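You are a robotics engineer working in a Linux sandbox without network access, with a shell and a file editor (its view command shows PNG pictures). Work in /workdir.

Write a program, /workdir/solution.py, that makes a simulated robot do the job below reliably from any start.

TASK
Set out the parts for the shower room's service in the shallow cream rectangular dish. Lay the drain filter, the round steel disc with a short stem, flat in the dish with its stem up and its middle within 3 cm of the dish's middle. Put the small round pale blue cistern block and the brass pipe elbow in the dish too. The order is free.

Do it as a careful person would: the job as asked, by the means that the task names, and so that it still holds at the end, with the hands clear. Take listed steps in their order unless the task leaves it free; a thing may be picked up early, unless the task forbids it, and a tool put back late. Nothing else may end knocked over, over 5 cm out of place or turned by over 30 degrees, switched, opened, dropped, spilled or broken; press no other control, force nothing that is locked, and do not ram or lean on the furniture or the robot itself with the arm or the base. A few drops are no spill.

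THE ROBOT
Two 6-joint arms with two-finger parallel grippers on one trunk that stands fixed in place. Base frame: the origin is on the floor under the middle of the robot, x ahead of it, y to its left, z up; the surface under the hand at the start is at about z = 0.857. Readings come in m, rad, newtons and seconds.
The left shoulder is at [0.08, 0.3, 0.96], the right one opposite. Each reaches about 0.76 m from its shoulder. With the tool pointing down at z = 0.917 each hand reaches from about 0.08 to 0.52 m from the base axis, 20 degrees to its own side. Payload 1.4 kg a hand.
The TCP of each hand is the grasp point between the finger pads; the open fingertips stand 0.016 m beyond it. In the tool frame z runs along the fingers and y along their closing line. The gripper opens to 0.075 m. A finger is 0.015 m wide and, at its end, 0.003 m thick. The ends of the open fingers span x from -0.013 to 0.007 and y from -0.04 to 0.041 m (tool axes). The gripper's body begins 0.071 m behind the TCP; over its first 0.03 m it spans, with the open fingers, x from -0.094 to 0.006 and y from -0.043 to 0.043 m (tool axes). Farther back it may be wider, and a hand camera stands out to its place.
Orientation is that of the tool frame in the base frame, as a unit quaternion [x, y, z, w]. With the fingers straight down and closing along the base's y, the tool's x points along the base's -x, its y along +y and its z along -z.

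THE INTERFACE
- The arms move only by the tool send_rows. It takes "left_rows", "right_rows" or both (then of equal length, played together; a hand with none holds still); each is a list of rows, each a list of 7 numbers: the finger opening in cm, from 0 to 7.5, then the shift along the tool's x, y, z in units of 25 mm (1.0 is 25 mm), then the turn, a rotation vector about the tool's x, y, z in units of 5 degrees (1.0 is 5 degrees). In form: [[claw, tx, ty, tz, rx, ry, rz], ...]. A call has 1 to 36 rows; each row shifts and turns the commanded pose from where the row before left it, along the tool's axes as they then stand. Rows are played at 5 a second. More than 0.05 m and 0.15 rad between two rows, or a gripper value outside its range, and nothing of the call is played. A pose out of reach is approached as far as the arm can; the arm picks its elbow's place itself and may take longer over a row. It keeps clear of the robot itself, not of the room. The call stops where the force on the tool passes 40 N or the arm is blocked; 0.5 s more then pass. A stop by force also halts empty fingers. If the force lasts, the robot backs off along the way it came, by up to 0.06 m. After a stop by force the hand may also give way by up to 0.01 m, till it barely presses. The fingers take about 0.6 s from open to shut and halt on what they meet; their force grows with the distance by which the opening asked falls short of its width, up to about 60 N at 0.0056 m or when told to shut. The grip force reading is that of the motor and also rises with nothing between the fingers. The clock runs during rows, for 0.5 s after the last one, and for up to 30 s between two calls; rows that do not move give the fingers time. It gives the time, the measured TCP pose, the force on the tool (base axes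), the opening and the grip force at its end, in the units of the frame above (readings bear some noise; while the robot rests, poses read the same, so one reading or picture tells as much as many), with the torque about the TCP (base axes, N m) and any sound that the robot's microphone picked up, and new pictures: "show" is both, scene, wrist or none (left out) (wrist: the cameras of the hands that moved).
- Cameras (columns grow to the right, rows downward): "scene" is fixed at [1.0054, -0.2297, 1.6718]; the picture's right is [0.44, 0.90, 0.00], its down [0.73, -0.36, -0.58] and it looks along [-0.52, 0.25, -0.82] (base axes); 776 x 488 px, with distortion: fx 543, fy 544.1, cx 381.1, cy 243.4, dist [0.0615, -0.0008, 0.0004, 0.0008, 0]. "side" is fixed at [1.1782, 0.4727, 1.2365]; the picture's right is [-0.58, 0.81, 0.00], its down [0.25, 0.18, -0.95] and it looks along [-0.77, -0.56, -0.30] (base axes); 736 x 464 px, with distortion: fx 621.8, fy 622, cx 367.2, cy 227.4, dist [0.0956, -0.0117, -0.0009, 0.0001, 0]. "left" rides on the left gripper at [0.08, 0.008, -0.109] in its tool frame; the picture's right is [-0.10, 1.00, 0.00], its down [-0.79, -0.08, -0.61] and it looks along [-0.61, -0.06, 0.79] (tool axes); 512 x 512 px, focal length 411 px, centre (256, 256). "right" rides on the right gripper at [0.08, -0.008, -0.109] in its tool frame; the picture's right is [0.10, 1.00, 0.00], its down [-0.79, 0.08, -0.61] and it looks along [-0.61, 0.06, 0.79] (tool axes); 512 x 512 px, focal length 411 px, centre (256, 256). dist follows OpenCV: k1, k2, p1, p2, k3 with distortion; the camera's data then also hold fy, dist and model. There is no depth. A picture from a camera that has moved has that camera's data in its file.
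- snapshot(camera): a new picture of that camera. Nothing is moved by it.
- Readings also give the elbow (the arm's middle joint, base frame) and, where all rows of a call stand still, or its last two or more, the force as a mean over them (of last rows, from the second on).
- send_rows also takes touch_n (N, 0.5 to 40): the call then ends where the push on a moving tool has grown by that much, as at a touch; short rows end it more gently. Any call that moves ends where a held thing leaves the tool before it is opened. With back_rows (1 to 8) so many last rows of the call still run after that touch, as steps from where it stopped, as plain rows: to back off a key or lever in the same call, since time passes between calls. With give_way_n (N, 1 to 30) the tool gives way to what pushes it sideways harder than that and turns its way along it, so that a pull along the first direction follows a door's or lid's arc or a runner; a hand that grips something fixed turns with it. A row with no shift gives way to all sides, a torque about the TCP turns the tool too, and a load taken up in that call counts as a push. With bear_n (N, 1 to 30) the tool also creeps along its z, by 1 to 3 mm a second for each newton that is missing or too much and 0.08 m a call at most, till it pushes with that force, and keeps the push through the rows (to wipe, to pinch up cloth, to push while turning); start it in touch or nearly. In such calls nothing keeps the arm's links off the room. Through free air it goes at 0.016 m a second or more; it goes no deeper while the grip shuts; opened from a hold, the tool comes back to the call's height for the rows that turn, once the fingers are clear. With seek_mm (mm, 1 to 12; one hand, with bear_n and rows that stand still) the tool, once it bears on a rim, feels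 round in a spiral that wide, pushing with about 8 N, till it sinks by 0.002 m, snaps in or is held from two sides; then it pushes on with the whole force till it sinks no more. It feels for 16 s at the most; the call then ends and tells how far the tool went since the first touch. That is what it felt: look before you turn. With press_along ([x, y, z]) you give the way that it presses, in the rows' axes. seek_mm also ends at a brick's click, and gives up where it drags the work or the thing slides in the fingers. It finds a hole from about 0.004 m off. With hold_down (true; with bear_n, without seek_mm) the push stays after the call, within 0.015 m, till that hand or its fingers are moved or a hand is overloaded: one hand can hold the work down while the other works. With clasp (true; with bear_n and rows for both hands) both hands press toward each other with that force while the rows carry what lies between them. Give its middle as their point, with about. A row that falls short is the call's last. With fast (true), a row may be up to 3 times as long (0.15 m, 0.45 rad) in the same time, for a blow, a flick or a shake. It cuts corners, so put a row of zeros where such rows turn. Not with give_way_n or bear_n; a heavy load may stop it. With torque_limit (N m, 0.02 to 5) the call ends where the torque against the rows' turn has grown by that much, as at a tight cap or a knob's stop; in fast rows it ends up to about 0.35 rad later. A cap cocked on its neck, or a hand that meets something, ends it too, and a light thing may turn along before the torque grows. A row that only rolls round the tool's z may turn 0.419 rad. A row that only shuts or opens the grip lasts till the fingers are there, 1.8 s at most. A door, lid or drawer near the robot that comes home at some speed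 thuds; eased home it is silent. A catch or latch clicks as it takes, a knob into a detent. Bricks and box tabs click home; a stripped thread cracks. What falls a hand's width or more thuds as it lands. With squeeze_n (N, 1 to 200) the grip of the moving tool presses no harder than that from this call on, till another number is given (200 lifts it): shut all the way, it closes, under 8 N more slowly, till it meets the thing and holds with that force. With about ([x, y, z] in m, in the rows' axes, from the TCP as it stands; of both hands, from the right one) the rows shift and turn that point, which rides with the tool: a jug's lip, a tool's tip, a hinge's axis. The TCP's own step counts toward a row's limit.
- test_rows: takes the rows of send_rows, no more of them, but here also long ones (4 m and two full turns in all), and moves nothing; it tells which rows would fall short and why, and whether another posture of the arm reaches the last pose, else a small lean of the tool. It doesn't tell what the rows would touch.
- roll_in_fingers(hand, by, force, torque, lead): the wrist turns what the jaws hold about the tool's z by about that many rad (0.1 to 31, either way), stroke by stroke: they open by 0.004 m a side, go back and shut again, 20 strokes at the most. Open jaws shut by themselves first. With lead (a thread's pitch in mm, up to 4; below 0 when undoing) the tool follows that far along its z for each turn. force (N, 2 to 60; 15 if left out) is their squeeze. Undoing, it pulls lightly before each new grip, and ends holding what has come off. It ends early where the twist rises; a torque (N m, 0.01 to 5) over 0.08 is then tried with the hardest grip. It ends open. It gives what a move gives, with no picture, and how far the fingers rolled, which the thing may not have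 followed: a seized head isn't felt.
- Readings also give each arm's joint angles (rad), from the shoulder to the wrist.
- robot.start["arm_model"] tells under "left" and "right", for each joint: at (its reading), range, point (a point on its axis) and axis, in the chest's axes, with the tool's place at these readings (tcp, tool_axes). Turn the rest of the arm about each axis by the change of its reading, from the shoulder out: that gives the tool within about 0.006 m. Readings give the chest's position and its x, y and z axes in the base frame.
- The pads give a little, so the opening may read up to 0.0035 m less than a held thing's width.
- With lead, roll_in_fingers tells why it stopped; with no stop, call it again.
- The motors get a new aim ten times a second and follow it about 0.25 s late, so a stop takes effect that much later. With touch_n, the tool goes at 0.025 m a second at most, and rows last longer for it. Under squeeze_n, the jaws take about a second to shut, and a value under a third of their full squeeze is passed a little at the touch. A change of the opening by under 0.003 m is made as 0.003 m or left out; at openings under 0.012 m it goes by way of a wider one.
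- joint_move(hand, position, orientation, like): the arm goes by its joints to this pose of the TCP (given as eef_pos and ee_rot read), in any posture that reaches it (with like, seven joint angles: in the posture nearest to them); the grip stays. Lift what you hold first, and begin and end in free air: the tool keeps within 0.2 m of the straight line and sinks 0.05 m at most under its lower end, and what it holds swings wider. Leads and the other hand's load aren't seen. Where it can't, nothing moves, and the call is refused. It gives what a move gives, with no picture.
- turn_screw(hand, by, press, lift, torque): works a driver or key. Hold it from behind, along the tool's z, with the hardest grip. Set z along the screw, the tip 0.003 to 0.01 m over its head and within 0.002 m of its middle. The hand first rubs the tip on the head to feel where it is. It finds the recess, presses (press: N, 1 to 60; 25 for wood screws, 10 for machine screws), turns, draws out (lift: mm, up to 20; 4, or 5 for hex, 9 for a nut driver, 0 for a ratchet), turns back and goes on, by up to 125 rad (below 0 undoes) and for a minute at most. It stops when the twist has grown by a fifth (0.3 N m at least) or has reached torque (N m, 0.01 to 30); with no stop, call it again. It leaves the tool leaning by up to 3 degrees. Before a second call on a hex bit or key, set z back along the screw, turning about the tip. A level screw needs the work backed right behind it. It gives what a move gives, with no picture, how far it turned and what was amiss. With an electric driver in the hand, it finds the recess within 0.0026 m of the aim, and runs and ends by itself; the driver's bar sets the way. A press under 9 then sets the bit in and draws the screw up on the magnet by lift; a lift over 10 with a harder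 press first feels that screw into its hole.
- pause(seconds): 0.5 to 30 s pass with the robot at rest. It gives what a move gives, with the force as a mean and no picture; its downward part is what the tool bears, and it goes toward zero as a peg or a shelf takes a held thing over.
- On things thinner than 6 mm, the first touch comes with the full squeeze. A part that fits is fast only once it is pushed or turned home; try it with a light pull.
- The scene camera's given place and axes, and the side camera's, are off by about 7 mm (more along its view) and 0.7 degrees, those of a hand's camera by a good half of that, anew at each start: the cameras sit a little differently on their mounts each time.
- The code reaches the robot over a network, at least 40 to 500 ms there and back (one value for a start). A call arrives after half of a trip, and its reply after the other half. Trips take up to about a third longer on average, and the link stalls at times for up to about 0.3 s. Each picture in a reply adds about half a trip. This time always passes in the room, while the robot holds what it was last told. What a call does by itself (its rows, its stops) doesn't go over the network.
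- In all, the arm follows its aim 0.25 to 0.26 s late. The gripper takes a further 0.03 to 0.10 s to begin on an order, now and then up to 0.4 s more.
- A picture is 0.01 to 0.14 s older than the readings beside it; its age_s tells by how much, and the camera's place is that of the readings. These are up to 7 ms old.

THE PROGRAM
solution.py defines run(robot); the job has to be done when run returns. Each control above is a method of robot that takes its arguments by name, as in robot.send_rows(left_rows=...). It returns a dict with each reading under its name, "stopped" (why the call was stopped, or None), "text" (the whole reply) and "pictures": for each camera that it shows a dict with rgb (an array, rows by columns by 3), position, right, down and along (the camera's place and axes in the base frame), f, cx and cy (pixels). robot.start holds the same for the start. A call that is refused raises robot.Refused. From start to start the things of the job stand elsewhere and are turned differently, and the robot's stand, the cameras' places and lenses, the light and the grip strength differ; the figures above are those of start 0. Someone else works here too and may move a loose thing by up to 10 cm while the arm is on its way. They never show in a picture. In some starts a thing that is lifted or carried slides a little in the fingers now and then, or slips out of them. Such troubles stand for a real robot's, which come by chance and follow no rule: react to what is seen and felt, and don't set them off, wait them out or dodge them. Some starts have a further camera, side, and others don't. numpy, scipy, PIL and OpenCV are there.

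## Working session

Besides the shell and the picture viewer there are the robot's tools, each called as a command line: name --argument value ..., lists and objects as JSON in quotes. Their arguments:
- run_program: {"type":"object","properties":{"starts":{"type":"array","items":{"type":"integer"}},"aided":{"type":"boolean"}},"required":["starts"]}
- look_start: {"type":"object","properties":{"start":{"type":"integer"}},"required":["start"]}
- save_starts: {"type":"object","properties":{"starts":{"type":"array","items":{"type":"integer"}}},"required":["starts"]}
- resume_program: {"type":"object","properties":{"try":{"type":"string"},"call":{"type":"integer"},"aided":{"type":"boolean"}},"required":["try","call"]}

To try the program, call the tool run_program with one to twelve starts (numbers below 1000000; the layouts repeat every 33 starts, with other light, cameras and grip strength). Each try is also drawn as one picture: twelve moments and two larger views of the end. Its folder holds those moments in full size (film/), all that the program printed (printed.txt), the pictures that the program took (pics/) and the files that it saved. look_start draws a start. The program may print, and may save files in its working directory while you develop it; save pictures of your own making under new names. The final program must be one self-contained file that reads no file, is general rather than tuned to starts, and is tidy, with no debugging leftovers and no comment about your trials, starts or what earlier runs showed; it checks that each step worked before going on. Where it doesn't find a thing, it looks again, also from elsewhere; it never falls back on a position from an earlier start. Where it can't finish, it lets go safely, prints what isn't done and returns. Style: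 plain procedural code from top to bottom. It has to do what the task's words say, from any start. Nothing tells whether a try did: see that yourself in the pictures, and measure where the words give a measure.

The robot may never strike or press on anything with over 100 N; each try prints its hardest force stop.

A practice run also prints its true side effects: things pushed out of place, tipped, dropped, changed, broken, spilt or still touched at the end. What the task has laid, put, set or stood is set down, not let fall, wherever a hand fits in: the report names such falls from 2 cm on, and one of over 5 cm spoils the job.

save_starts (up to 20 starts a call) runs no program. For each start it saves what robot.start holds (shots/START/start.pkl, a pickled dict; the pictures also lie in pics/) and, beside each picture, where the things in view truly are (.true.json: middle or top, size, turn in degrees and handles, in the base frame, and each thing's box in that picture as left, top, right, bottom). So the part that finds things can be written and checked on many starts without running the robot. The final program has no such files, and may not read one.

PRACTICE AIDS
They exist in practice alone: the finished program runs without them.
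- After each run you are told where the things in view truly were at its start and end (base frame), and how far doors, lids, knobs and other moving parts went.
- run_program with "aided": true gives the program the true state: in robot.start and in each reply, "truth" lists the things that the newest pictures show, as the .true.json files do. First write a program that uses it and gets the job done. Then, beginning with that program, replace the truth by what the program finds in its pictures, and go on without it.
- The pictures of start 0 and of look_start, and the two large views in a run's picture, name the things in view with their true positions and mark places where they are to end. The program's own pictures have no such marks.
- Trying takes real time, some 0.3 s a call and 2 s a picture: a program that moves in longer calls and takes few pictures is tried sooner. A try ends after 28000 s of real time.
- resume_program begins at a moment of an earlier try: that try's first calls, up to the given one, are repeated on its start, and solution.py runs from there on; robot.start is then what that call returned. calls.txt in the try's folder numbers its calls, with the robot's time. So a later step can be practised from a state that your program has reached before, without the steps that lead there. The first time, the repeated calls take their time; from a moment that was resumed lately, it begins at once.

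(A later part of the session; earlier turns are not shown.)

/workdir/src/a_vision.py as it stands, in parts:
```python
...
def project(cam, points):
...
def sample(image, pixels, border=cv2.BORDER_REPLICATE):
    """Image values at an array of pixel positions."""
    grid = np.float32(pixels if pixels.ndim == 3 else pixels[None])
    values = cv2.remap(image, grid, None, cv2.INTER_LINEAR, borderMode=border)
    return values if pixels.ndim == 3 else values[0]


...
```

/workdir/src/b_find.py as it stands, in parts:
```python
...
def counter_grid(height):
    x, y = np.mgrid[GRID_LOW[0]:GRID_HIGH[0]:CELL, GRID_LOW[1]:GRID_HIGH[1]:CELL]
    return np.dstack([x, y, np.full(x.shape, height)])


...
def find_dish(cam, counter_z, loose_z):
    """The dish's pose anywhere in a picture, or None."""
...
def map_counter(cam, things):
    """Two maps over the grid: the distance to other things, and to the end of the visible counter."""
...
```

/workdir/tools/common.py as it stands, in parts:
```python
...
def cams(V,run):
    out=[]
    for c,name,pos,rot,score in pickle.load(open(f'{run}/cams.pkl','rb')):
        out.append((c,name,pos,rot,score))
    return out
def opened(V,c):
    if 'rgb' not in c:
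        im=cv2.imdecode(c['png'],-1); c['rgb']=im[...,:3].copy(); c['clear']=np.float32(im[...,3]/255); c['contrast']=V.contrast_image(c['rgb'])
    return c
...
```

```bash
cd /workdir && cat src/b_find.py src/c_arm.py
```

```text
from a_vision import *  #DEV


# ---------------------------------------------------------------- finding things in a picture

def yawed(degrees, rot=np.eye(3)):
    return turn(np.outer(np.radians(degrees), UP)) @ rot


def resting_turns(name):
    """The ways a part can lie on a level surface."""
    on_side = about(1, -np.pi / 2)
    if name == "elbow":
        return [*yawed(np.arange(0, 360, 12)), *yawed(np.arange(0, 360, 18), on_side)]
    return [np.eye(3), *yawed(np.arange(0, 180, 15), on_side)] if name == "block" else [np.eye(3)]


def askew_turns(name):
    """The ways a part can lean on something."""
    count, lowest = {"filter": (50, 0.6), "block": (70, 0), "elbow": (30, 0)}[name]
    tilts = np.arccos(np.linspace(1, lowest, count))[:, None] * level(2.4 * np.arange(count))
    return (turn(tilts)[:, None] @ yawed(np.arange(0, 360, 24 if name == "elbow" else 360))).reshape(-1, 3, 3)


def onto_height(cam, pos, z):
    """The point at height z on the camera's ray through pos."""
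    return cam["pos"] + (pos - cam["pos"]) * (z - cam["pos"][2]) / (pos[2] - cam["pos"][2])


def floor_at(dish, pos):
    return dish[0][2] + DISH_FLOOR * (dish_distance(dish, pos) < 0)


def counter_grid(height):
    x, y = np.mgrid[GRID_LOW[0]:GRID_HIGH[0]:CELL, GRID_LOW[1]:GRID_HIGH[1]:CELL]
    return np.dstack([x, y, np.full(x.shape, height)])


def ring_mean(image, inner, outer):
    count = int(outer / CELL) + 1
    distance = np.hypot(*np.mgrid[-count:count + 1, -count:count + 1]) * CELL
    kernel = np.float32((distance >= inner) & (distance <= outer))
    return cv2.filter2D(image, -1, kernel / kernel.sum())


def likely_places(cam, name, counter_z, count):
    """Places within the arms' range whose colours stand out the way the thing's do."""
    grid = counter_grid(counter_z + HEIGHT[name] / 3)
    pixels = project(cam, grid)
    bright, red, yellow = cv2.split(sample(cam["contrast"], pixels))
    shown = sample(cam["clear"], pixels, cv2.BORDER_CONSTANT) > 0.5
    if name == "dish":
        tone = 2 * bright - yellow
        response = ring_mean(np.where(shown, tone, np.median(tone)), 0, 0.065)
    else:
        tone = yellow - 0.8 * red - 0.3 * bright if name == "elbow" else -yellow
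        size = RADIUS[name]
        response = ring_mean(tone, 0, 0.7 * size) - ring_mean(tone, size + 0.008, size + 0.018)
    distance = np.min([np.linalg.norm(grid[..., :2] - base[:2], axis=2) for base in SHOULDER.values()], axis=0)
    response[(distance > SEARCH_RANGE) | ~shown] = -np.inf
    places = []
    while len(places) < count and np.isfinite(response.max()):
        row, column = np.unravel_index(np.argmax(response), response.shape)
        places.append(np.r_[grid[row, column, :2], counter_z + underside(name, np.eye(3))])
        cv2.circle(response, (int(column), int(row)), int(np.clip(RADIUS[name], 0.03, 0.08) / CELL), -np.inf, -1)
    return places


def find_dish(cam, counter_z, loose_z):
    """The dish's pose anywhere in a picture, or None."""
    best = (MATCH["dish"], None)
    for pos in likely_places(cam, "dish", counter_z, 10):
        _, pos, rot = search(cam, "dish", pos, yawed(np.arange(0, 180, 3)), 0.07, (0.97, 1, 1.03))
        turns = yawed(np.arange(-6, 7, 2), rot)
        _, pos, rot = search(cam, "dish", onto_height(cam, pos, counter_z), turns, 0.03, (0.98, 1, 1.02))
        pos, rot = refine(cam, "dish", onto_height(cam, pos, counter_z), rot,
                          [0.02, 0.02, loose_z], [1e-5, 1e-5, 0.1], (4, 2, 1.5))
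        score = match(cam, "dish", pos, rot)
        if score > best[0]:
            best = (score, (pos, rot))
        if score > 0.7:
            break
    cam["score"] = best[0]  #DEV
    return best[1]


def wood_colour(cam, dish):
    """The counter's colour: the commonest round the dish, on the side away from the robot."""
    offsets = np.vstack([ring(90) * radius for radius in np.arange(0.15, 0.3, 0.01)])
    pixels = project(cam, dish[0] + offsets[offsets @ unit(dish[0] * [1, 1, 0]) > -0.05])
    colours = sample(cam["contrast"], pixels)[sample(cam["clear"], pixels, cv2.BORDER_CONSTANT) > 0.5]
    return np.median(colours if len(colours) > 50 else cam["contrast"][cam["clear"] > 0], axis=0)


def colour_of(cam, name, pos, rot):
    inside = (silhouette(cam, name, pos, rot) > 0) & (cam["clear"] > 0)
    return np.median(cam["contrast"][inside], axis=0) if inside.sum() > 20 else np.zeros(3)


def yellow_around(cam, pos, wood):
    """The share of a place's surroundings that is yellower than the counter, as on a yellow casing."""
    pixels = project(cam, pos + np.r_[ring(40) * 0.035, ring(40) * 0.048])
    return np.mean(hue_of(sample(cam["contrast"], pixels) - wood) > 0.3)


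def find_part(cam, name, dish, ruled_out):
    """A part's pose anywhere in a picture but in the circles ruled out, or None."""
    wood = wood_colour(cam, dish)
    places = [(pos, 0.02) for pos in likely_places(cam, name, dish[0][2], 14)]
    places += [(dish[0] + along * dish[1][:, 0] + 0.01 * UP, 0.05) for along in (-0.075, 0, 0.075)]
    best = (MATCH[name], None)
    cam["all"] = []  #DEV
    for place, radius in places:
        score, pos, rot = search(cam, name, place, resting_turns(name), radius, ruled_out=ruled_out)
        if score < 0.5 * MATCH[name]:
            continue
        pos = onto_height(cam, pos, floor_at(dish, onto_height(cam, pos, place[2])) + underside(name, rot))
        pos, rot = refine(cam, name, pos, rot, [0.01, 0.01, 0.001], [1e-5, 1e-5, 0.2], (2, 1.5))
        score = match(cam, name, pos, rot) - 0.4 * yellow_around(cam, pos, wood)
        colour = colour_of(cam, name, pos, rot) - wood
        cam["all"].append((score, pos, rot, np.all((colour > COLOUR[name][0]) & (colour < COLOUR[name][1])), colour))  #DEV
        if score > best[0] and np.all((colour > COLOUR[name][0]) & (colour < COLOUR[name][1])):
            best = (score, (pos, rot))
    cam["score"] = best[0]  #DEV
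    return best[1]


def edges_beyond(cam, pos, rot):
    """The strength of edges that run just outside the placed dish, as they do where it is fitted too small."""
    _, pixels, normal = outline_in(cam, "contour", pos, rot)
    lines = pixels[:, None] - np.arange(3, 19)[:, None] * normal[:, None]
    paleness = sample(cam["contrast"], lines) @ PALE
    steps = (paleness[:, 2:] - paleness[:, :-2]) * sample(cam["clear"], lines[:, 1:-1], cv2.BORDER_CONSTANT)
    return np.abs(cv2.blur(steps / np.hypot(steps, CLEAR_STEP), (1, 7))).max(axis=1).mean()


def find_rim(cam, pos, rot):
    """The dish's exact pose near the given one in a hand camera's picture, or None."""
    across, poses = unit(np.cross(pos - cam["pos"], UP)), []
    for pitch, depth in zip(*combinations(np.linspace(-0.1, 0.1, 5), np.linspace(0.85, 1.15, 7))):
        _, *rough = search(cam, "dish", pos, yawed([-4, 0, 4], turn(pitch * across) @ rot), 0.06, [depth])
        for reaches in ((24, 16, 12, 8, 5, 3, 2, 2), (9, 7, 5, 3, 2, 2)):
            poses.append(refine(cam, "rim", *rough, [0.03] * 3, [0.05, 0.05, 0.1], reaches))
    best = max(poses, key=lambda pose: edge_match(cam, "rim", *pose) - 0.7 * edges_beyond(cam, *pose))
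    SHOW(cam, "dish", *best, edge_match(cam, "rim", *best))  #DEV
    return best if edge_match(cam, "rim", *best) > CLOSE_MATCH["dish"] else None


def fit_near(cam, name, pos, rots, radius, loose_tilt):
    """A part's best match in a hand camera's picture, within about radius of pos: score and pose."""
    _, pos, rot = search(cam, name, pos, rots, radius, (0.86, 0.93, 1, 1.07, 1.14) if len(rots) < 100 else (0.95, 1.05))
    nudges = np.transpose(combinations(*[[-0.14, 0, 0.14]] * 3)) if loose_tilt > 0.1 else np.outer([-0.04, 0, 0.04], UP)
    for size in (1.5, 0.7):
        _, pos, rot = search(cam, name, pos, turn(size * nudges) @ rot, 0.008, 1 + size * np.array([-0.025, 0, 0.025]))
    span = 0.002 * cam["focal"][0] / np.linalg.norm(pos - cam["pos"])
    pos, rot = refine(cam, name, pos, rot, [0.008] * 3, [loose_tilt, loose_tilt, 0.1], (span, 0.6 * span, 2, 1.5))
    brass = colour_of(cam, name, pos, rot)[2] > 0.72
    score = match(cam, name, pos, rot) * (brass == (name == "elbow"))
    SHOW(cam, name, pos, rot, score)  #DEV
    return score, (pos, rot)


def find_near(cam, name, pos, radius, least):
    """The pose of a part that lies or leans within radius of pos in a hand camera's picture, or None."""
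    score, pose = fit_near(cam, name, pos, resting_turns(name), radius, 0.01)
    if 0.15 < score < 0.6:
        askew_score, askew_pose = fit_near(cam, name, pos, askew_turns(name), radius, 0.2)
        if askew_score > max(score, CLOSE_MATCH[name]) + ASKEW_MARGIN:
            return askew_pose
    return pose if score > least else None


def find_in_dish(cam, name, dish, ruled_out):
    """A part's pose in the dish in a hand camera's picture, or None."""
    x, y = combinations([-0.08, -0.027, 0.027, 0.08], [-0.03, 0.03])
    floor = dish[0][2] + DISH_FLOOR
    places = dish[0] + np.c_[x, y] @ dish[1].T[:2] + (DISH_FLOOR + underside(name, np.eye(3))) * UP
    fits = [search(cam, name, place, resting_turns(name), 0.035, ruled_out=ruled_out) for place in places]
    for _, pos, rot in sorted(fits, key=lambda fit: -fit[0])[:4]:
        pos = onto_height(cam, pos, floor + underside(name, rot))
        if dish_distance(dish, pos) > 0:
            continue
        score, (pos, rot) = fit_near(cam, name, pos, [rot], 0.01, 0.1 if name == "filter" else 0.01)
        if score > CLOSE_MATCH[name] and abs(pos[2] - underside(name, rot) - floor) < 0.012:
            if dish_distance(dish, pos) > -RADIUS[name] - DISH_WALL:
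                pos, rot = find_near(cam, name, pos, 0.01, CLOSE_MATCH[name]) or (pos, rot)
            return onto_height(cam, pos, floor + underside(name, rot)), rot
    return None


def map_counter(cam, things):
    """Two maps over the grid: the distance to other things, and to the end of the visible counter."""
    dish = things["dish"]
    grid = counter_grid(dish[0][2] + 0.01)
    pixels = project(cam, grid)
    image = sample(cv2.GaussianBlur(cam["contrast"], (0, 0), 1.2), pixels)
    shown = sample(cv2.erode(cam["clear"], disc(18)), pixels, cv2.BORDER_CONSTANT) > 0.99
    known = sample(cv2.dilate(sum(silhouette(cam, name, *pose) for name, pose in things.items()), disc(5)), pixels) > 0
    off = image - wood_colour(cam, dish)
    wood = np.uint8(shown & (known | (off[..., 0] > -0.3) & (np.abs(off[..., 1:]) < 0.3).all(axis=2)))
    wood = cv2.morphologyEx(cv2.medianBlur(wood, 5), cv2.MORPH_OPEN, disc(6))
    labels = cv2.connectedComponents(wood)[1]
    bare = np.uint8(labels == labels.flat[np.argmin(dish_distance(dish, grid) + (wood == 0))]) & wood
    top = cv2.morphologyEx(bare | ~shown, cv2.MORPH_CLOSE, disc(50))
    slope = np.sqrt((cv2.Sobel(image, -1, 1, 0) ** 2 + cv2.Sobel(image, -1, 0, 1) ** 2).sum(axis=2)) / 8
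    edges = np.uint8((slope > 0.09) & shown & ~known) & cv2.erode(top, disc(6))
    clutter = np.zeros_like(wood)
    outlines = cv2.findContours(cv2.morphologyEx(edges, cv2.MORPH_CLOSE, disc(2)),
                                cv2.RETR_EXTERNAL, cv2.CHAIN_APPROX_SIMPLE)[0]
    cv2.drawContours(clutter, outlines, -1, 1, -1)
    clutter = cv2.morphologyEx(clutter, cv2.MORPH_OPEN, disc(2))
    return [cv2.distanceTransform(free, cv2.DIST_L2, 5) * CELL for free in (1 - clutter, bare & (1 - clutter))]
from b_find import *  #DEV


# ---------------------------------------------------------------- the arms

def leaning(azimuth, tilt):
    """Tool axes with the fingers swung by tilt from straight down toward azimuth."""
    return about(2, azimuth) @ about(1, np.pi - tilt)


def joints_for(hand, pos, rot):
    """Joint angles for tool poses, and the reach to spare. Too far a pose is drawn in at its height."""
    wrist = pos + rot @ WRIST_IN_TOOL - SHOULDER[hand]
    swing = heading(wrist)
    local = about(2, -swing) @ rot
    pitch = np.arctan2(local[..., 0, 2], local[..., 2, 2]) % (2 * np.pi)
    yaw = -np.arcsin(np.clip(local[..., 1, 2], -1, 1))
    roll = np.arctan2(local[..., 1, 0], local[..., 1, 1])
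    out = np.hypot(wrist[..., 0], wrist[..., 1]) - SHOULDER_OUT - WRIST_LINK * np.sin(pitch)
    up = wrist[..., 2] - WRIST_LINK * np.cos(pitch)
    spare = np.sqrt(np.maximum(STRETCHED ** 2 - up ** 2, 0)) - out
    out = out + np.minimum(spare, 0)
    cosine = (out ** 2 + up ** 2 - UPPER_ARM ** 2 - FOREARM ** 2) / (2 * UPPER_ARM * FOREARM)
    bend = np.arccos(np.clip(cosine, -1, 1))
    lift = np.arctan2(out, up) - np.arctan2(FOREARM * np.sin(bend), UPPER_ARM + FOREARM * np.cos(bend))
    return np.stack([swing, lift, bend, pitch - lift - bend, yaw, roll], axis=-1), spare


def arm_at(hand, joints):
    """The arm's chain of points from the shoulder to the TCP, and the tool's axes."""
    swing = about(2, joints[0])
    pitches = np.cumsum(joints[1:4])
    rot = swing @ about(1, pitches[2]) @ about(0, joints[4]) @ about(2, joints[5])
    links = (swing @ about(1, pitches) @ UP) * np.array([[UPPER_ARM], [FOREARM], [WRIST_LINK]])
    chain = np.cumsum([SHOULDER[hand] + SHOULDER_OUT * swing[:, 0], *links, -rot @ WRIST_IN_TOOL], axis=0)
    return chain, rot


def read_pose(job, hand):
    return np.array(job["now"][hand + "_eef_pos"]), Rotation.from_quat(job["now"][hand + "_ee_rot"]).as_matrix()


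def tool_pose(job, hand):
    """The tool's pose, corrected by the shift and twist that its camera has shown."""
    pos, rot = read_pose(job, hand)
    return pos + job[hand]["shift"], rot @ job[hand]["twist"]


def reach_to_spare(job, hand, pos, rot):
    """How far corrected tool poses are from the end of the arm's reach or of a joint's range."""
    joints, spare = joints_for(hand, pos - job[hand]["shift"], rot @ job[hand]["twist"].T)
    return np.minimum(spare, 0.15 * np.minimum(joints - JOINT_RANGE[0], JOINT_RANGE[1] - joints).min(axis=-1))


def send(job, hand, poses, **options):
    """Play commanded poses. False if the call ended early or was refused."""
    arm, rows = job[hand], []
    for pos, rot in poses:
        shift, swing = pos - arm["aim"][0], turn_between(arm["aim"][1], rot)
        count = int(max(np.linalg.norm(shift) / 0.048, np.linalg.norm(swing) / 0.145)) + 1
        for axes in arm["aim"][1] @ turn(np.outer(np.arange(count), swing / count)):
            row = (100 * arm["opening"], *(shift @ axes / count / 0.025), *np.degrees(swing / count / 5))
            rows.append([float(value) for value in row])
        arm["aim"] = pos, rot
    for first in range(0, len(rows), 36):
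        try:
            job["now"] = job["robot"].send_rows(**{hand + "_rows": rows[first:first + 36]}, **options)
        except job["robot"].Refused as refusal:
            job["now"] = dict(job["now"], stopped=f"refused: {refusal}")
        NOTE(job)  #DEV
        if job["now"]["stopped"] or "out of reach" in job["now"]["text"]:
            arm["aim"] = read_pose(job, hand)
            return False
    return True


def path_between(hand, start, goal, fractions, straight):
    """Poses from start to goal, in a straight line or on an arc round the shoulder."""
    ends = [pos - SHOULDER[hand] for pos, _ in (start, goal)]
    sweep = 0.0 if straight else wrapped(heading(ends[1]) - heading(ends[0]))
    back, forth = about(2, -sweep), about(2, sweep * fractions)
    places = ends[0] + np.outer(fractions, back @ ends[1] - ends[0])
    turns = start[1] @ turn(np.outer(fractions, turn_between(start[1], back @ goal[1])))
    return SHOULDER[hand] + np.einsum("nij,nj->ni", forth, places), forth @ turns


def move(job, hand, pos, rot, speed=0.12, straight=True):
    """Move the tool smoothly, aiming each joint ahead by its friction lag. False if it was stopped."""
    arm = job[hand]
    start, goal = read_pose(job, hand), (pos - arm["shift"], rot @ arm["twist"].T)
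    length = max(np.linalg.norm(goal[0] - start[0]), 0.3 * np.linalg.norm(turn_between(start[1], goal[1])))
    fractions = (1 - np.cos(np.linspace(0, np.pi, int(5 * length / speed) + 3))) / 2
    places, turns = path_between(hand, start, goal, fractions, straight)
    way, poses = np.zeros(6), []
    for step, joints in zip(np.diff(joints_for(hand, places, turns)[0], axis=0),
                            joints_for(hand, places[1:] + arm["bias"], turns[1:])[0]):
        way = np.clip(way + step / 0.002, -1, 1)
        chain, axes = arm_at(hand, np.clip(joints + way * FRICTION_LAG, *JOINT_RANGE))
        poses.append((chain[-1], axes))
    return send(job, hand, poses)


def move_exactly(job, hand, pos, rot, speed, within):
    """Move the tool and aim further by what it falls short, till it is within that distance."""
    for _ in range(4):
        if not move(job, hand, pos, rot, speed):
            return False
        miss = pos - tool_pose(job, hand)[0]
        LOG(job, "   move", hand, pos.round(3), (-miss * 1000).round(1), (job[hand]["bias"] * 1000).round(1))  #DEV
        job[hand]["bias"] = np.clip(job[hand]["bias"] + 0.35 * miss, -0.008, 0.008)
        if np.linalg.norm(miss) < within:
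            break
    return True


def set_fingers(job, hand, opening, **options):
    job[hand]["opening"] = min(opening, WIDE_OPEN)
    return send(job, hand, [job[hand]["aim"]] * 3, **options)


def rise(job, hand, height):
    """Lift the tool straight up to at least that height over the counter."""
    pos, rot = tool_pose(job, hand)
    if pos[2] < job["counter"] + height - 0.01:
        move(job, hand, np.r_[pos[:2], job["counter"] + height], rot)


def travel(job, hand, pos, rot):
    """Take the empty hand to a pose in free air, over the things on the counter."""
    rise(job, hand, 0.09)
    job[hand]["opening"], job[hand]["bias"] = WIDE_OPEN, np.zeros(3)
    return move(job, hand, pos, rot, 0.14, straight=False) or move(job, hand, pos, rot, 0.08, straight=False)


def park(job, hand, swing=0.0):
    azimuth = job[hand]["home"] + swing
    pos = np.r_[(SHOULDER[hand] + 0.27 * level(azimuth))[:2], job["counter"] + 0.17]
    if np.linalg.norm(pos - tool_pose(job, hand)[0]) > 0.05:
        travel(job, hand, pos, leaning(azimuth, 0.3))


def finger_points(openings):
    """Points on both faces of both fingers (tool axes), for each opening."""
    x, z = np.r_[FINGER_PLATE, along_polyline(FINGER_PLATE, 0.011)[0]].T
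    one = np.r_[np.c_[x, 0 * z, z], np.c_[x, np.interp(z, *FINGER_THICKNESS), z]]
    one = one + np.outer(openings, [0, 0.5, 0])[:, None]
    return np.concatenate([one, one * [1, -1, 1]], axis=1)


def body_points(job, hand):
    """Points on the gripper's body, and on the hand camera and its stalk (tool axes)."""
    lens, axes = job[hand]["camera_box"]
    cube = np.mgrid[-1:2, -1:2, -1:2].reshape(3, -1).T
    box = lens + (cube * 0.0115 - [0, 0, 0.013]) @ axes.T
    stalk = box.mean(axis=0) - np.outer(np.arange(0.02, 0.09, 0.012), [1, 0, 0])
    return np.r_[box, stalk, cube * [0.05, 0.045, 0.008] + [-0.044, 0, -0.07]]


# ---------------------------------------------------------------- looking

def hide_arm(cam, hand, pos, rot):
    """Blank the pixels that an arm covers in a fixed camera's picture."""
    chain, axes = arm_at(hand, joints_for(hand, pos, rot)[0])
    palm = pos + axes @ [-0.044, 0, -0.06]
    parts = [(chain[:4], 0.05), ([chain[3], palm], 0.045), ([palm, pos], 0.04),
             ([palm - 0.05 * axes[:, 1], palm + 0.05 * axes[:, 1]], 0.04),
             (pos + np.array([[0, 0, -0.12], [0.1, 0, -0.12]]) @ axes.T, 0.015)]
    for line, radius in parts:
        for point in along_polyline(np.array(line), 0.012)[0]:
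            size = radius * cam["focal"][0] / np.linalg.norm(point - cam["pos"])
            cv2.circle(cam["clear"], tuple(int(v) for v in project(cam, point)), int(size), 0, -1)


def fixed_view(job, camera="scene"):
    cam = camera_of(job["robot"].snapshot(camera=camera)["pictures"][camera])
    for hand in SHOULDER:
        hide_arm(cam, hand, *read_pose(job, hand))
    return cam


def measure_mount(job, hand, cam):
    """Note where the hand camera sits on the tool, if it sees the open fingers better than ever before."""
    read_pos, read_rot = read_pose(job, hand)
    for offset in np.transpose(combinations([-0.004, 0, 0.004], [-0.003, 0.003], [-0.008, 0, 0.008])):
        pos, rot = refine(cam, "fingers", read_pos + cam["rot"] @ offset, read_rot, [0.004] * 3, [1e-4] * 3, (14, 9, 5))
        pos, rot = refine(cam, "fingers", pos, rot, [0.004] * 3, [0.007] * 3, (5, 3, 2))
        score = edge_match(cam, "fingers", pos, rot)
        cam.setdefault("fits", []).append((score, (cam["pos"] - pos) @ rot))  #DEV
        if score > job[hand]["mount"][0]:
            job[hand]["mount"] = score, (cam["pos"] - pos) @ rot, rot.T @ cam["rot"]


def hand_view(job, hand):
    """A new picture of a hand's camera, placed by its measured mount, with the fingers blanked."""
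    cam = camera_of(job["robot"].snapshot(camera=hand)["pictures"][hand])
    opening = job["now"][hand + "_opening"]
    if opening > WIDE_OPEN - 0.0005:
        measure_mount(job, hand, cam)
    _, lens, axes = job[hand]["mount"]
    pos, rot = tool_pose(job, hand)
    cam["pos"], cam["rot"] = pos + rot @ lens, rot @ axes
    outline = np.r_[FINGER_OUTLINE, [[0.007, 0.03, -0.05], [-0.09, 0.03, -0.06], [-0.09, 0.003, -0.06]]]
    for side in (-1, 1):
        pixels = project(cam, pos + ((outline + [0, opening / 2, 0]) * [1, side, 1]) @ rot.T)
        cv2.fillPoly(cam["clear"], [np.round(pixels).astype(np.int32)], 0)
    cam["clear"][int(project(cam, pos + rot @ [0.007, 0, -0.05])[1]):] = 0
    cam["clear"] = cv2.erode(cam["clear"], np.ones((9, 9)))
    return cam


def view_from_above(job, hand, target, distance, swing=0.0):
    """A hand camera's picture of target from that distance, clear of the fingers and as steep as reach allows."""
    azimuth = heading(target - SHOULDER[hand])
    rots = leaning(azimuth + swing, np.radians(np.arange(10, 46, 5)))
    places = target - rots @ (job[hand]["camera_box"][0] + distance * unit(np.array([-0.42, 0, 1])))
    best = np.argmax(np.minimum(reach_to_spare(job, hand, places, rots), 0.03))
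    short = min(joints_for(hand, places[best] - job[hand]["shift"], rots[best])[1] - 0.02, 0)
    pos = places[best] + short * level(azimuth)
    travel(job, hand, np.r_[pos[:2], max(pos[2], job["counter"] + 0.085)], rots[best])
    return hand_view(job, hand)
```

```bash
cd /workdir && cat tools/build.py tools/sum.sh tools/exp_drop.py; cat /tmp/t18.py; ls runs | tail -30; ls tools
```

```text
import sys,glob,re
final='final' in sys.argv
out=''
for f in sorted(glob.glob('/workdir/src/[a-e]_*.py')):
    for l in open(f):
        if re.match(r'from [a-e]_\w+ import',l): continue
        if l.startswith('from dev import'): l='import sys; sys.path.insert(0,"/workdir/tools"); '+l
        if final and l.rstrip().endswith('#DEV'): continue
        out+=l
for a in sys.argv[1:]:
    if a.endswith('.py'): out+='\n\n'+open(a).read()
open('/workdir/solution.py','w').write(out)
compile(out,'solution.py','exec'); print(len(out.splitlines()),'lines')
import symtable,builtins
top=symtable.symtable(out,'s','exec'); known={s.get_name() for s in top.get_symbols() if s.is_assigned() or s.is_imported()}
ok=known|set(dir(builtins))|(set() if final else {'LOG','SHOW','NOTE','BEGIN','END'}); used=set()
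def walk(t):
    for s in t.get_symbols():
        if s.is_global() and s.is_referenced():
            used.add(s.get_name())
            if s.get_name() not in ok: print('UNDEFINED',s.get_name(),'in',t.get_name())
    for c in t.get_children(): walk(c)
walk(top); print('unused:',known-used-{'run'})
for d in runs/$1_start*; do echo "== $d: $(grep -e ' fetch' -e STOP -e ' dragged' -e 'follow.*None' $d/log.txt | awk '{printf "%s ", ($2=="fetch" ? substr($3,1,1) substr($4,1,1) : ($2=="STOP" ? ($0~/left the tool/ ? "slip" : ($3=="None" ? "reach" : "STOP")) : $2))}')"; grep -e TRUTH -e END $d/log.txt | tr '\n' ' '; echo; done
_carry, _dropped = carry, {}


def carry(job, hand, name):
    _dropped[name] = _dropped.get(name, 0) + 1
    if _dropped[name] > 1:
        return _carry(job, hand, name)
    rng = np.random.default_rng(int(job["now"]["clock"] * 10))
    start, axes = tool_pose(job, hand)
    dish = job["things"]["dish"]
    held = held_pose(job, name, start, axes)
    way = np.linspace(job["things"][name][0], dish[0], 300)
    off = rng.uniform(-1, 1) * {"filter": 0.02, "elbow": 0.01, "block": 0.007}[name]
    spot = np.r_[way[np.argmin(abs(dish_distance(dish, way) + 0.002 - off))][:2], dish[0][2] + DISH_FLOOR + CARRY_HEIGHT]
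    _, pos, rot = plan_release(job, hand, name, axes, held, 0.03, spot[None], np.zeros(1))
    move_exactly(job, hand, start + CARRY_HEIGHT * UP, axes, 0.05, 0.005) and move_exactly(job, hand, pos, rot, 0.08, 0.005)
    set_fingers(job, hand, 0.075)
    rise(job, hand, 0.13)
    import dev
    job["robot"].snapshot(camera=hand)
    T = dev._S["truth"][name]
    LOG(job, "TRUTH-dropped", name, round(off, 3), T["centre"], "tilt", T["tilt"])
import sys,time; sys.path[:0]=['/workdir/tools',sys.argv[1]]
from common import *
import types, dev
import e_job as V, d_plan
V.BEGIN=lambda *a:None
V.measure_mount=lambda *a:None
np.set_printoptions(suppress=True,linewidth=200)
for s in (18,51):
    d,T,t=load(s)
    job=V.new_job(types.SimpleNamespace(start=d))
    c=V.camera_of(d['pictures']['scene'])
    for h in V.SHOULDER: V.hide_arm(c,h,*V.read_pose({'now':d},h))
    dish=V.find_dish(c,.857,.01); th={'dish':dish}
    for n in V.PARTS:
        r=V.find_part(c,n,dish,V.taken_by(th))
        if r: th[n]=r
    job['counter']=dish[0][2]; job['things']=th
    cl,inl=job['clutter'],job['bare']=V.map_counter(c,th)
    print(th['block'][0],T['block']['centre'])
    for h in V.SHOULDER:
        t=time.time(); V.plan_grasp(job,h,'block'); t1=time.time(); V.plan_drag(job,h,'block'); print(t1-t,time.time()-t1)
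022_start102
022_start103
022_start105
022_start106
022_start107
022_start108
022_start109
022_start110
022_start111
022_start99
023_start100
023_start101
023_start111
023_start112
023_start114
023_start99
024_start101
025_start101
026_start101
026_start102
026_start106
026_start107
026_start108
026_start99
027_start100
027_start101
027_start107
027_start111
027_start117
027_start99
__pycache__
build.py
common.py
dev.py
dishmove.py
dishset.py
drags.py
ed.py
exp.py
exp_drop.py
exp_fric.py
exp_relay.py
exp_strip.py
exp_wall.py
exp_wiggle.py
fallback_019.txt
kin.py
mont.py
moves.py
rimcands.py
sum.sh
summ.py
test_dish.py
test_mount.py
test_rim.py
test_scene.py
test_wall.py
tiles.py
wristcol.py
```

```bash
cd /workdir && export OMP_NUM_THREADS=1 OPENBLAS_NUM_THREADS=1 && python3 /tmp/t18.py /workdir/src; echo; python3 /tmp/t18.py /tmp/src_022; grep -e ' drag' -e fetch runs/027_start117/log.txt | cut -c1-220; python3 tools/build.py
```

```text
[ 0.80621882 -0.02157616  0.8752822 ] [0.788, -0.029, 0.872]
 grasp left block cost 335.6 az 0.0 tilt 58.0 hi 0.006 sh 0.006 open 0.068 grip 9 spare -0.096
 drag left block cost 86.5 [-16.  74.  90.] across -0.4 pull [-0.027  0.054  0.   ] spare -0.019 body 0.005 dist 0.813
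0.9515762329101562 2.343724250793457
 grasp right block cost 279.9 az -8.0 tilt 58.0 hi 0.006 sh 0.006 open 0.068 grip 8 spare -0.082
 drag right block cost 34.1 [-16.  76.  75.] across -0.4 pull [-0.052 -0.03  -0.   ] spare -0.004 body 0.004 dist 0.796
0.49758028984069824 2.1127779483795166
[ 0.78849544 -0.03056023  0.87447306] [0.788, -0.029, 0.875]
 grasp left block cost 284.2 az 0.0 tilt 58.0 hi 0.006 sh 0.006 open 0.068 grip 9 spare -0.084
 drag left block cost 51.8 [ 16.  72. -90.] across -0.4 pull [-0.026  0.054  0.   ] spare -0.009 body 0.008 dist 0.8
0.7287545204162598 2.014533281326294
 grasp right block cost 202.6 az 0.0 tilt 58.0 hi 0.006 sh 0.006 open 0.068 grip 9 spare -0.06
 drag right block cost 10.6 [  8.  76. -60.] across 0.0 pull [-0.052 -0.03  -0.   ] spare 0.004 body 0.008 dist 0.777
0.45725178718566895 1.9078304767608643

[ 0.80621882 -0.02157616  0.8752822 ] [0.788, -0.029, 0.872]
 grasp left block cost 335.6 az 0.0 tilt 58.0 hi 0.006 sh 0.006 open 0.068 grip 9 spare -0.096
 drag left block cost 79.4 [-16.  74.  90.] beyond -0.008 pull [-0.027  0.054  0.   ] spare -0.017 body 0.005 dist 0.813
0.2099153995513916 1.8655390739440918
 grasp right block cost 279.9 az -8.0 tilt 58.0 hi 0.006 sh 0.006 open 0.068 grip 8 spare -0.082
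 drag right block cost 32.0 [ 16.  78. -60.] beyond -0.008 pull [-0.052 -0.03  -0.   ] spare -0.004 body 0.005 dist 0.796
0.16541767120361328 1.4940004348754883
[ 0.78849544 -0.03056023  0.87447306] [0.788, -0.029, 0.875]
 grasp left block cost 284.2 az 0.0 tilt 58.0 hi 0.006 sh 0.006 open 0.068 grip 9 spare -0.084
 drag left block cost 40.7 [ 16.  74. -90.] beyond -0.008 pull [-0.035  0.049  0.   ] spare -0.005 body 0.005 dist 0.8
0.18517851829528809 1.611609935760498
 grasp right block cost 202.6 az 0.0 tilt 58.0 hi 0.006 sh 0.006 open 0.068 grip 9 spare -0.06
 drag right block cost 6.9 [-8. 72. 90.] beyond 0.004 pull [-0.052 -0.03  -0.   ] spare 0.002 body 0.008 dist 0.777
0.17647361755371094 1.661931037902832
7 fetch filter left
60 fetch elbow right
119 fetch elbow right
185 fetch block right
200  drag right block cost 22.9 [ 16.  72. -60.] across -0.4 pull [-0.039  0.046 -0.   ] spare 0.002 body 0.014 dist 0.778
208 fetch block right
224  drag right block cost 17.4 [ 16.  78. -60.] across 0.0 pull [-0.046  0.038 -0.   ] spare 0.004 body 0.005 dist 0.779
246    dragged [ 4.8 -2.  -0.1]
257 fetch block right
274  drag right block cost 9.9 [-24.  68.  90.] across 0.5 pull [-0.016  0.025 -0.   ] spare 0.007 body 0.014 dist 0.753
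296    dragged [ 4.4 -0.7 -2.1]
333 fetch block right
348  drag right block cost 8.2 [ 24.  70. -75.] across 0.5 pull [-0.026 -0.054 -0.   ] spare 0.009 body 0.013 dist 0.754
372    dragged [ 5.4 -2.2 -3.2]
383 fetch block right
399  drag right block cost 1.9 [ 32.  68. -75.] across 1.25 pull [-0.018 -0.057 -0.   ] spare 0.017 body 0.015 dist 0.726
422    dragged [ 2.4  0.8 -0.5]
433 fetch block right
482 fetch block right
1367 lines
unused: set()
```

```bash
cd /workdir && ls runs/027_start117 runs/027_start117/film | head -50; sed -n 180,260p runs/027_start117/log.txt | cut -c1-200
```

```text
runs/027_start117:
calls.txt
cams.pkl
film
film.png
log.txt
moves.pkl
pics
printed.txt
solution.py
tiles.png

runs/027_start117/film:
00_0s.png
01_32s.png
02_61s.png
03_111s.png
04_166s.png
05_208s.png
06_306s.png
07_383s.png
08_433s.png
09_482s.png
10_535s.png
11_553s.png
323  dish right shift [ -0.6 -11.4   4.9] twist [-0.5  0.5  0.3]
323   see 55 elbow [0.531 0.044 0.885] 0.63
323   see 56 filter [0.601 0.065 0.871] 0.5
323   see 57 block [0.592 0.094 0.877] 0.35
323   see 58 block [0.603 0.099 0.871] 0.34
323  lies filter [ 2.2 -1.1  4.7] tilt 0.4
323  lies elbow [63.8 25.4 14.8] tilt 0.2
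333   see 59 block [0.737 0.015 0.881] 0.84
333  grasp left block cost 124.0 az -8.0 tilt 56.0 hi 0.006 sh 0.006 open 0.05 grip 8 spare -0.035
333  release left block cost 0.1 spot [-0.072  0.018  0.004] swing 0.0 nod -3.0 spare 0.025
333  grasp right block cost 122.1 az 0.0 tilt 58.0 hi 0.006 sh 0.006 open 0.05 grip 9 spare -0.035
333  release right block cost 0.4 spot [-0.06   0.027  0.004] swing 10.0 nod -3.0 spare 0.019
333 fetch block right
340  dishcheck [-0. -5.  0.] 0.68 0.68
340   see 60 dish [0.599 0.061 0.871] 0.7
340  dish right shift [ -0.  -10.2   4.7] twist [-0.8  1.   0.5]
340   see 61 elbow [0.53  0.043 0.885] 0.77
340   see 62 filter [0.599 0.065 0.872] 0.68
340  lies filter [ 1.8 -1.1  4.6] tilt 0.2
340  lies elbow [64.4 25.6 14.8] tilt 0.2
348   see 63 block [0.747 0.012 0.881] 0.45
348   see 64 block [0.741 0.017 0.911] 0.0
348  grasp right block cost 132.2 az 0.0 tilt 58.0 hi 0.006 sh 0.006 open 0.068 grip 9 spare -0.039
348  drag right block cost 8.2 [ 24.  70. -75.] across 0.5 pull [-0.026 -0.054 -0.   ] spare 0.009 body 0.013 dist 0.754
359    move right [ 0.726 -0.005  0.943] [-1.  -1.1 -0.2] [0. 0. 0.]
359   see 65 block [0.746 0.004 0.888] 0.82
359  follow block [-1.  -7.3  6.6] 
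361    move right [0.739 0.002 0.925] [-0.9 -0.2  1.7] [0.3 0.4 0.1]
364    down [ 0.8 -0.8  4.2] [-2.1, -0.1, 1.3]
365    down [ 1.5 -1.1  4. ] [0.3, -0.5, 1.4]
366    down [ 1.3 -1.8 -1.1] [-6.7, -1.9, 2.4]
367    down [ 1.4 -1.3 -1.1] [-3.2, -0.4, 1.8]
372    dragged [ 5.4 -2.2 -3.2]
383   see 66 block [ 0.724 -0.019  0.881] 0.8
383  grasp left block cost 128.6 az 16.0 tilt 58.0 hi 0.006 sh 0.006 open 0.068 grip 11 spare -0.036
383  release left block cost 0.2 spot [-0.072  0.018  0.004] swing 0.0 nod -3.0 spare 0.033
383  grasp right block cost 56.2 az -8.0 tilt 58.0 hi 0.006 sh 0.003 open 0.05 grip 8 spare -0.012
383  release right block cost 0.4 spot [-0.06   0.027  0.004] swing 10.0 nod -3.0 spare 0.019
383 fetch block right
391  dishcheck [ 0. -0.  0.] 0.7 0.7
391   see 67 dish [0.599 0.062 0.869] 0.74
391  dish right shift [-0.1 -8.6  4.6] twist [-0.8  1.   0.6]
391   see 68 elbow [0.531 0.044 0.885] 0.75
391   see 69 filter [0.599 0.066 0.872] 0.66
391  lies filter [ 1.8 -1.   4.6] tilt 0.2
391  lies elbow [64.5 25.6 14.8] tilt 0.1
399   see 70 block [ 0.731 -0.023  0.88 ] 0.45
399   see 71 block [0.767 0.057 0.917] 0.0
399  grasp right block cost 53.3 az 0.0 tilt 58.0 hi 0.006 sh 0.006 open 0.05 grip 9 spare -0.009
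399  drag right block cost 1.9 [ 32.  68. -75.] across 1.25 pull [-0.018 -0.057 -0.   ] spare 0.017 body 0.015 dist 0.726
410    move right [ 0.72  -0.032  0.942] [-0.2 -1.6  0.8] [0. 0. 0.]
410   see 72 block [ 0.732 -0.028  0.887] 0.72
410  follow block [ 1.6 -4.9  6.7] 
413    move right [ 0.733 -0.02   0.923] [-0.4 -0.5  1.7] [ 0.1  0.6 -0.3]
415    down [ 0.4 -1.   2.1] [0.3, -0.5, 1.7]
416    down [ 0.2 -0.7 -1.6] [-11.7, -4.9, 2.5]
417    down [ 0.8 -0.8 -1.3] [1.3, -0.7, 3.2]
422    dragged [ 2.4  0.8 -0.5]
433   see 73 block [ 0.708 -0.057  0.881] 0.87
433  grasp left block cost 131.0 az 0.0 tilt 56.0 hi 0.006 sh 0.006 open 0.068 grip 9 spare -0.038
433  release left block cost 0.2 spot [-0.078 -0.018  0.004] swing 10.0 nod -3.0 spare 0.025
433  grasp right block cost 6.1 az 8.0 tilt 54.0 hi 0.006 sh 0.003 open 0.05 grip 10 spare 0.006
433  release right block cost 0.3 spot [-0.066  0.027  0.004] swing 10.0 nod 0.0 spare 0.015
433 fetch block right
441  dishcheck [-0. -5.  0.] 0.69 0.69
441   see 74 dish [0.596 0.063 0.869] 0.67
441  dish right shift [-0.4 -9.   4.7] twist [-0.5  0.9  0.4]
441   see 75 elbow [0.529 0.043 0.885] 0.8
441   see 76 filter [0.599 0.066 0.871] 0.58
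441  lies filter [ 1.7 -1.3  4.6] tilt 0.2
441  lies elbow [64.3 25.8 14.8] tilt 0.2
449   see 77 block [ 0.714 -0.063  0.882] 0.72
449  grasp right block cost 5.0 az 0.0 tilt 56.0 hi 0.006 sh 0.003 open 0.05 grip 9 spare 0.009
452    move right [ 0.689 -0.072  0.937] [-0.8 -2.  -0.4] [0. 0. 0.]
452   see 78 block [ 0.714 -0.066  0.882] 0.72
452  follow block [-0.2 -3.3  0.5] 
455    move right [ 0.708 -0.068  0.925] [-1.3 -2.1  0.3] [0.3 0.7 0.1]
456    move right [ 0.708 -0.068  0.907] [-2.4 -0.6 -0.9] [0.8 1.4 0. ]
458    move right [ 0.708 -0.068  0.897] [-1.1 -1.2 -1.6] [1.6 1.6 0.3]
460  closed 0.0333 27.1
460  release right block cost 32.4 spot [-0.113  0.093  0.   ] swing 30.0 nod 0.0 spare -0.004
```

View /workdir/runs/027_start117/film/05_208s.png

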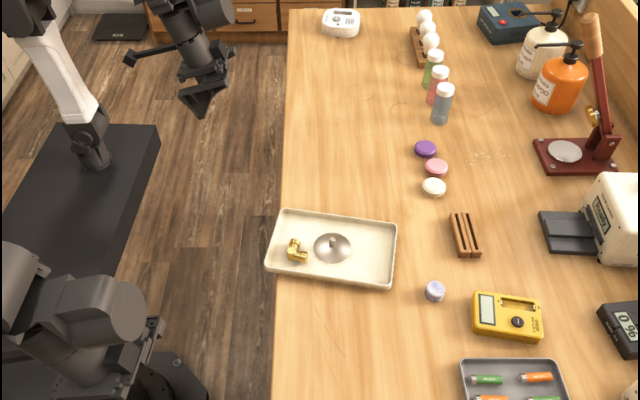

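```bash
cd /workdir && cat tools/dev.py tools/common.py; grep -n -e '^1[89][0-9] ' -e '^2[0-5][0-9] ' runs/027_start117/log.txt | cut -c1-200
```

```text
import numpy as np, cv2, pickle, types
import common as _c
_S={'job':None,'tiles':[],'cams':[],'truth':{}}
__all__=['LOG','SHOW','NOTE','BEGIN','END']
class _P:
    def __init__(s,r): s._r=r
    def __getattr__(s,k):
        v=getattr(s._r,k)
        if k not in('snapshot','send_rows'): return v
        def f(**a):
            r=v(**a)
            if k=='snapshot' and r.get('truth'): _S['truth'].update(_c.T_of(r))
            return r
        return f
import atexit
def _dump(): pickle.dump(_S['moves'],open('moves.pkl','wb')); pickle.dump(_S['cams'],open('cams.pkl','wb'))
def BEGIN(job,g): atexit.register(_dump); job['robot']=_P(job['robot']); _S.update(moves=[],job=job,V=types.SimpleNamespace(**g),tiles=[],cams=[],truth={}); open('log.txt','w').close(); NOTE(job)
def LOG(job,*a):
    job=_S['job']
    if job is None: print(*a); return
    with open('log.txt','a') as f: print(round(job['now']['clock']),*a,file=f)
def NOTE(job):
    r=job['now']
    if 'left' in job: _S['moves'].append(({h:(job[h]['aim'],job[h]['opening']) for h in('left','right')},{k:v for k,v in r.items() if k not in('pictures','truth')}))
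    if r.get('stopped') or 'out of reach' in r.get('text',''): LOG(job,'STOP',r['stopped'],r['text'][:200].replace('\n',' '))
    if r.get('sound') or r.get('sounds'): LOG(job,'SOUND',r.get('sound'),r.get('sounds'))
def SHOW(cam,name,pos,rot,score):
    if _S['job'] is None: _S['last']=(pos,rot,score); return
    V=_S['V']; k=len(_S['tiles'])
    t=_c.tile(V,cam,name,pos,rot,'',size=160,zoom=1.2 if name=='dish' else 1.8)
    if cam['rot'][2,1]>0: t=t[::-1,::-1].copy()
    l=f"{k} t{_S['job']['now']['clock']:.0f} {name} {score:.2f}"
    cv2.putText(t,l,(2,11),0,0.4,(255,255,255),3); cv2.putText(t,l,(2,11),0,0.4,(160,0,0),1)
    _S['tiles'].append(t); LOG(None,'  see',k,name,np.round(pos,3),round(float(score),2))
    c={q:cam[q] for q in ('pos','rot','focal','centre','dist','size')}; c['png']=cv2.imencode('.png',np.dstack([cam['rgb'],np.uint8(cam['clear']*255)]))[1]
    c['truth']=dict(_S['truth']); c['t']=_S['job']['now']['clock']; c['counter']=_S['job']['counter']
    _S['cams'].append((c,name,pos,rot,score))
    cv2.imwrite('tiles.png',_c.mont(_S['tiles'],10))
def END(job):
    pickle.dump(_S['moves'],open('moves.pkl','wb'))
    if _S['truth']:
        job['robot'].snapshot(camera='scene'); T=_S['truth']; D=T['dish']; out=[]; ok=True
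        for n in('filter','elbow','block'):
            q=(np.array(T[n]['centre'])-D['centre'])@_c.Rz(D['yaw']); h=T[n]['foot_top_z'][0]-D['foot_top_z'][0]
            ok&=bool(h<.008 and (np.hypot(*q[:2])<.03 and T[n]['tilt']<5 if n=='filter' else abs(q[0])<.105 and abs(q[1])<.06))
            out.append(f"{n} {q[0]*1000:.0f},{q[1]*1000:.0f} h{h*1000:.0f} tilt{T[n]['tilt']}")
        LOG(job,'TRUTH','OK' if ok else 'FAIL',' | '.join(out))
    pickle.dump(_S['cams'],open('cams.pkl','wb')); LOG(job,'END',job['done'])
import json,pickle,glob,numpy as np,cv2,os
NAMES={'drain hair trap':'filter','cream welcome tray':'dish','cistern block':'block','brass elbow':'elbow'}
def starts(): return sorted(int(p.split('/')[-1]) for p in glob.glob('/workdir/shots/*'))
def load(s):
    d=pickle.load(open(f'/workdir/shots/{s}/start.pkl','rb'))
    t=json.load(open(f'/workdir/shots/{s}/pics/000_scene.true.json'))['things']
    T={NAMES[x['name']]:x for x in t if x['name'] in NAMES and 'centre' in x}
    return d,T,t
def proj(p,X):
    X=np.atleast_2d(X)-p['position']
    z=X@p['along']; x=X@p['right']/z; y=X@p['down']/z
    if 'dist' in p:
        k1,k2,p1,p2,k3=p['dist']; r=x*x+y*y; g=1+k1*r+k2*r*r+k3*r**3
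        x,y=x*g+2*p1*x*y+p2*(r+2*x*x), y*g+p1*(r+2*y*y)+2*p2*x*y
    return np.stack([p['f']*x+p['cx'],p.get('fy',p['f'])*y+p['cy']],-1)
def mont(ims,cols):
    ims=list(ims)
    while len(ims)%cols: ims.append(np.zeros_like(ims[0]))
    return np.vstack([np.hstack(ims[i:i+cols]) for i in range(0,len(ims),cols)])
def things(r):
    t=r['truth']; t=t['things'] if isinstance(t,dict) else t
    return t
def T_of(r): return {NAMES[x['name']]:x for x in things(r) if x['name'] in NAMES and 'centre' in x}
def foot(x): return np.r_[x['centre'][:2],x['foot_top_z'][0]+(0.001 if 'elbow' in x['name'] else 0)]
def Rz(deg):
    a=np.radians(deg); return np.array([[np.cos(a),-np.sin(a),0],[np.sin(a),np.cos(a),0],[0,0,1]])
def tile(V,cam,name,pos,rot,txt='',size=200,zoom=1.5,draw=True):
    mid=pos+rot[:,2]*0.01*(name in('dish','filter')); u=V.project(cam,mid); w=zoom*max(V.RADIUS[name],.022)*cam['focal'][0]/np.linalg.norm(mid-cam['pos']); k=2*w/size
    im=cv2.warpAffine(cam['rgb'][...,::-1].copy(),np.array([[k,0,u[0]-w],[0,k,u[1]-w]]),(size,size),flags=cv2.WARP_INVERSE_MAP|cv2.INTER_CUBIC)
    if draw:
      for q in V.outline_in(cam,name,pos,rot)[1]:
        x,y=np.round((q-u+w)/k).astype(int)
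        if 0<=x<size and 0<=y<size: im[y,x]=(0,0,255)
    for i,l in enumerate(txt.split('\n')):
        cv2.putText(im,l,(2,11+12*i),0,0.38,(255,255,255),3); cv2.putText(im,l,(2,11+12*i),0,0.38,(160,0,0),1)
    return im
def cams(V,run):
    out=[]
    for c,name,pos,rot,score in pickle.load(open(f'{run}/cams.pkl','rb')):
        out.append((c,name,pos,rot,score))
    return out
def opened(V,c):
    if 'rgb' not in c:
        im=cv2.imdecode(c['png'],-1); c['rgb']=im[...,:3].copy(); c['clear']=np.float32(im[...,3]/255); c['contrast']=V.contrast_image(c['rgb'])
    return c
def pic(V,path):
    d=json.load(open(path+'.json')); d['rgb']=cv2.imread(path+'.png')[...,::-1]; return V.camera_of(d)
96:185   see 24 block [ 0.784 -0.03   0.881] 0.85
97:185  grasp left block cost 302.1 az 0.0 tilt 58.0 hi 0.006 sh 0.006 open 0.068 grip 9 spare -0.087
98:185  release left block cost 0.2 spot [-0.072  0.018  0.004] swing 0.0 nod -3.0 spare 0.033
99:185  grasp right block cost 192.0 az 0.0 tilt 58.0 hi 0.006 sh 0.006 open 0.068 grip 9 spare -0.058
100:185  release right block cost 0.6 spot [-0.066  0.027  0.004] swing 10.0 nod -3.0 spare 0.016
101:185 fetch block right
102:192  dishcheck [ 0.  0. -0.] 0.69 0.69
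103:192   see 25 dish [0.597 0.064 0.868] 0.67
104:192  dish right shift [-0.1 -8.5  4.5] twist [-0.7  0.9  0.5]
105:192   see 26 elbow [0.531 0.044 0.884] 0.77
106:192   see 27 filter [0.6   0.066 0.872] 0.66
107:192  lies filter [ 1.8 -1.   4.6] tilt 0.2
108:192  lies elbow [64.4 25.6 14.8] tilt 0.2
109:200   see 28 block [ 0.791 -0.032  0.88 ] 0.68
110:200  grasp right block cost 205.2 az 0.0 tilt 58.0 hi 0.006 sh 0.006 open 0.068 grip 9 spare -0.062
111:200  drag right block cost 22.9 [ 16.  72. -60.] across -0.4 pull [-0.039  0.046 -0.   ] spare 0.002 body 0.014 dist 0.778
112:208   see 29 block [ 0.784 -0.031  0.881] 0.85
113:208  grasp left block cost 301.5 az 0.0 tilt 58.0 hi 0.006 sh 0.006 open 0.068 grip 9 spare -0.087
114:208  release left block cost 0.2 spot [-0.078 -0.018  0.004] swing 10.0 nod -3.0 spare 0.032
115:208  grasp right block cost 185.9 az 0.0 tilt 58.0 hi 0.006 sh 0.006 open 0.068 grip 9 spare -0.056
116:208  release right block cost 0.5 spot [-0.066  0.027  0.004] swing 10.0 nod -3.0 spare 0.017
117:208 fetch block right
118:216  dishcheck [ 0. -0.  0.] 0.69 0.69
119:216   see 30 dish [0.598 0.063 0.869] 0.74
120:216  dish right shift [-0.1 -8.   4.5] twist [-0.8  0.8  0.5]
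121:216   see 31 elbow [0.531 0.044 0.885] 0.76
122:216   see 32 filter [0.599 0.066 0.872] 0.66
123:216  lies filter [ 1.9 -1.   4.6] tilt 0.2
124:216  lies elbow [64.7 25.6 14.8] tilt 0.1
125:224   see 33 block [ 0.792 -0.032  0.881] 0.69
126:224  grasp right block cost 211.2 az 0.0 tilt 58.0 hi 0.006 sh 0.006 open 0.068 grip 9 spare -0.064
127:224  drag right block cost 17.4 [ 16.  78. -60.] across 0.0 pull [-0.046  0.038 -0.   ] spare 0.004 body 0.005 dist 0.779
128:234    move right [ 0.761 -0.05   0.942] [-0.6 -1.   1.9] [0. 0. 0.]
129:234   see 34 block [ 0.79  -0.041  0.887] 0.72
130:234  follow block [-1.6 -9.3  6.2] 
131:236    move right [ 0.776 -0.047  0.924] [-0.4 -1.7  0.7] [ 0.2  0.3 -0.7]
132:239    down [0.6 0.6 3.9] [1.8, 0.7, 1.2]
133:240    down [-0.1  1.3 -0. ] [-7.6, -2.7, 2.0]
134:241    down [ 0.6  1.3 -1. ] [-11.0, -3.4, 2.3]
135:242    down [ 0.5  2.2 -1.2] [-3.1, -2.1, 2.5]
136:246    dragged [ 4.8 -2.  -0.1]
137:257   see 35 block [0.745 0.001 0.881] 0.84
138:257  grasp left block cost 163.3 az -16.0 tilt 58.0 hi 0.006 sh 0.006 open 0.068 grip 7 spare -0.046
139:257  release left block cost 0.3 spot [-0.078 -0.018  0.004] swing 10.0 nod -3.0 spare 0.033
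140:257  grasp right block cost 114.0 az 0.0 tilt 58.0 hi 0.006 sh 0.006 open 0.05 grip 9 spare -0.033
141:257  release right block cost 0.3 spot [-0.06   0.027  0.005] swing 10.0 nod -3.0 spare 0.022
142:257 fetch block right
```

```bash
cd /workdir && export OMP_NUM_THREADS=1 OPENBLAS_NUM_THREADS=1 && cat > /tmp/b117.py <<'E'
import sys; sys.path[:0]=['/workdir/tools','/workdir/src']
from common import *
import e_job as V
C=cams(V,'runs/027_start117')
ims=[]
for k in (24,59):
    c,name,pos,rot,score=C[k]; c=opened(V,c)
    dish=V.find_dish(c,c['counter'],.0005); th={'dish':dish,'block':(pos,rot)}
    cl,bare=V.map_counter(c,th)
    g=V.counter_grid(dish[0][2]+.01); px=V.project(c,g)
    im=V.sample(c['rgb'],px)[...,::-1].copy()
    a=im.copy(); a[bare==0]//=2; a[cl==0]=(0,0,255)
    ims.append(np.hstack([cv2.resize(c['rgb'][...,::-1]*(0.5+0.5*c['clear'][...,None]),(690,434)).astype(np.uint8),a]))
cv2.imwrite('view/a.png',np.vstack(ims))
E
python3 /tmp/b117.py
```

```text
(no output)
```

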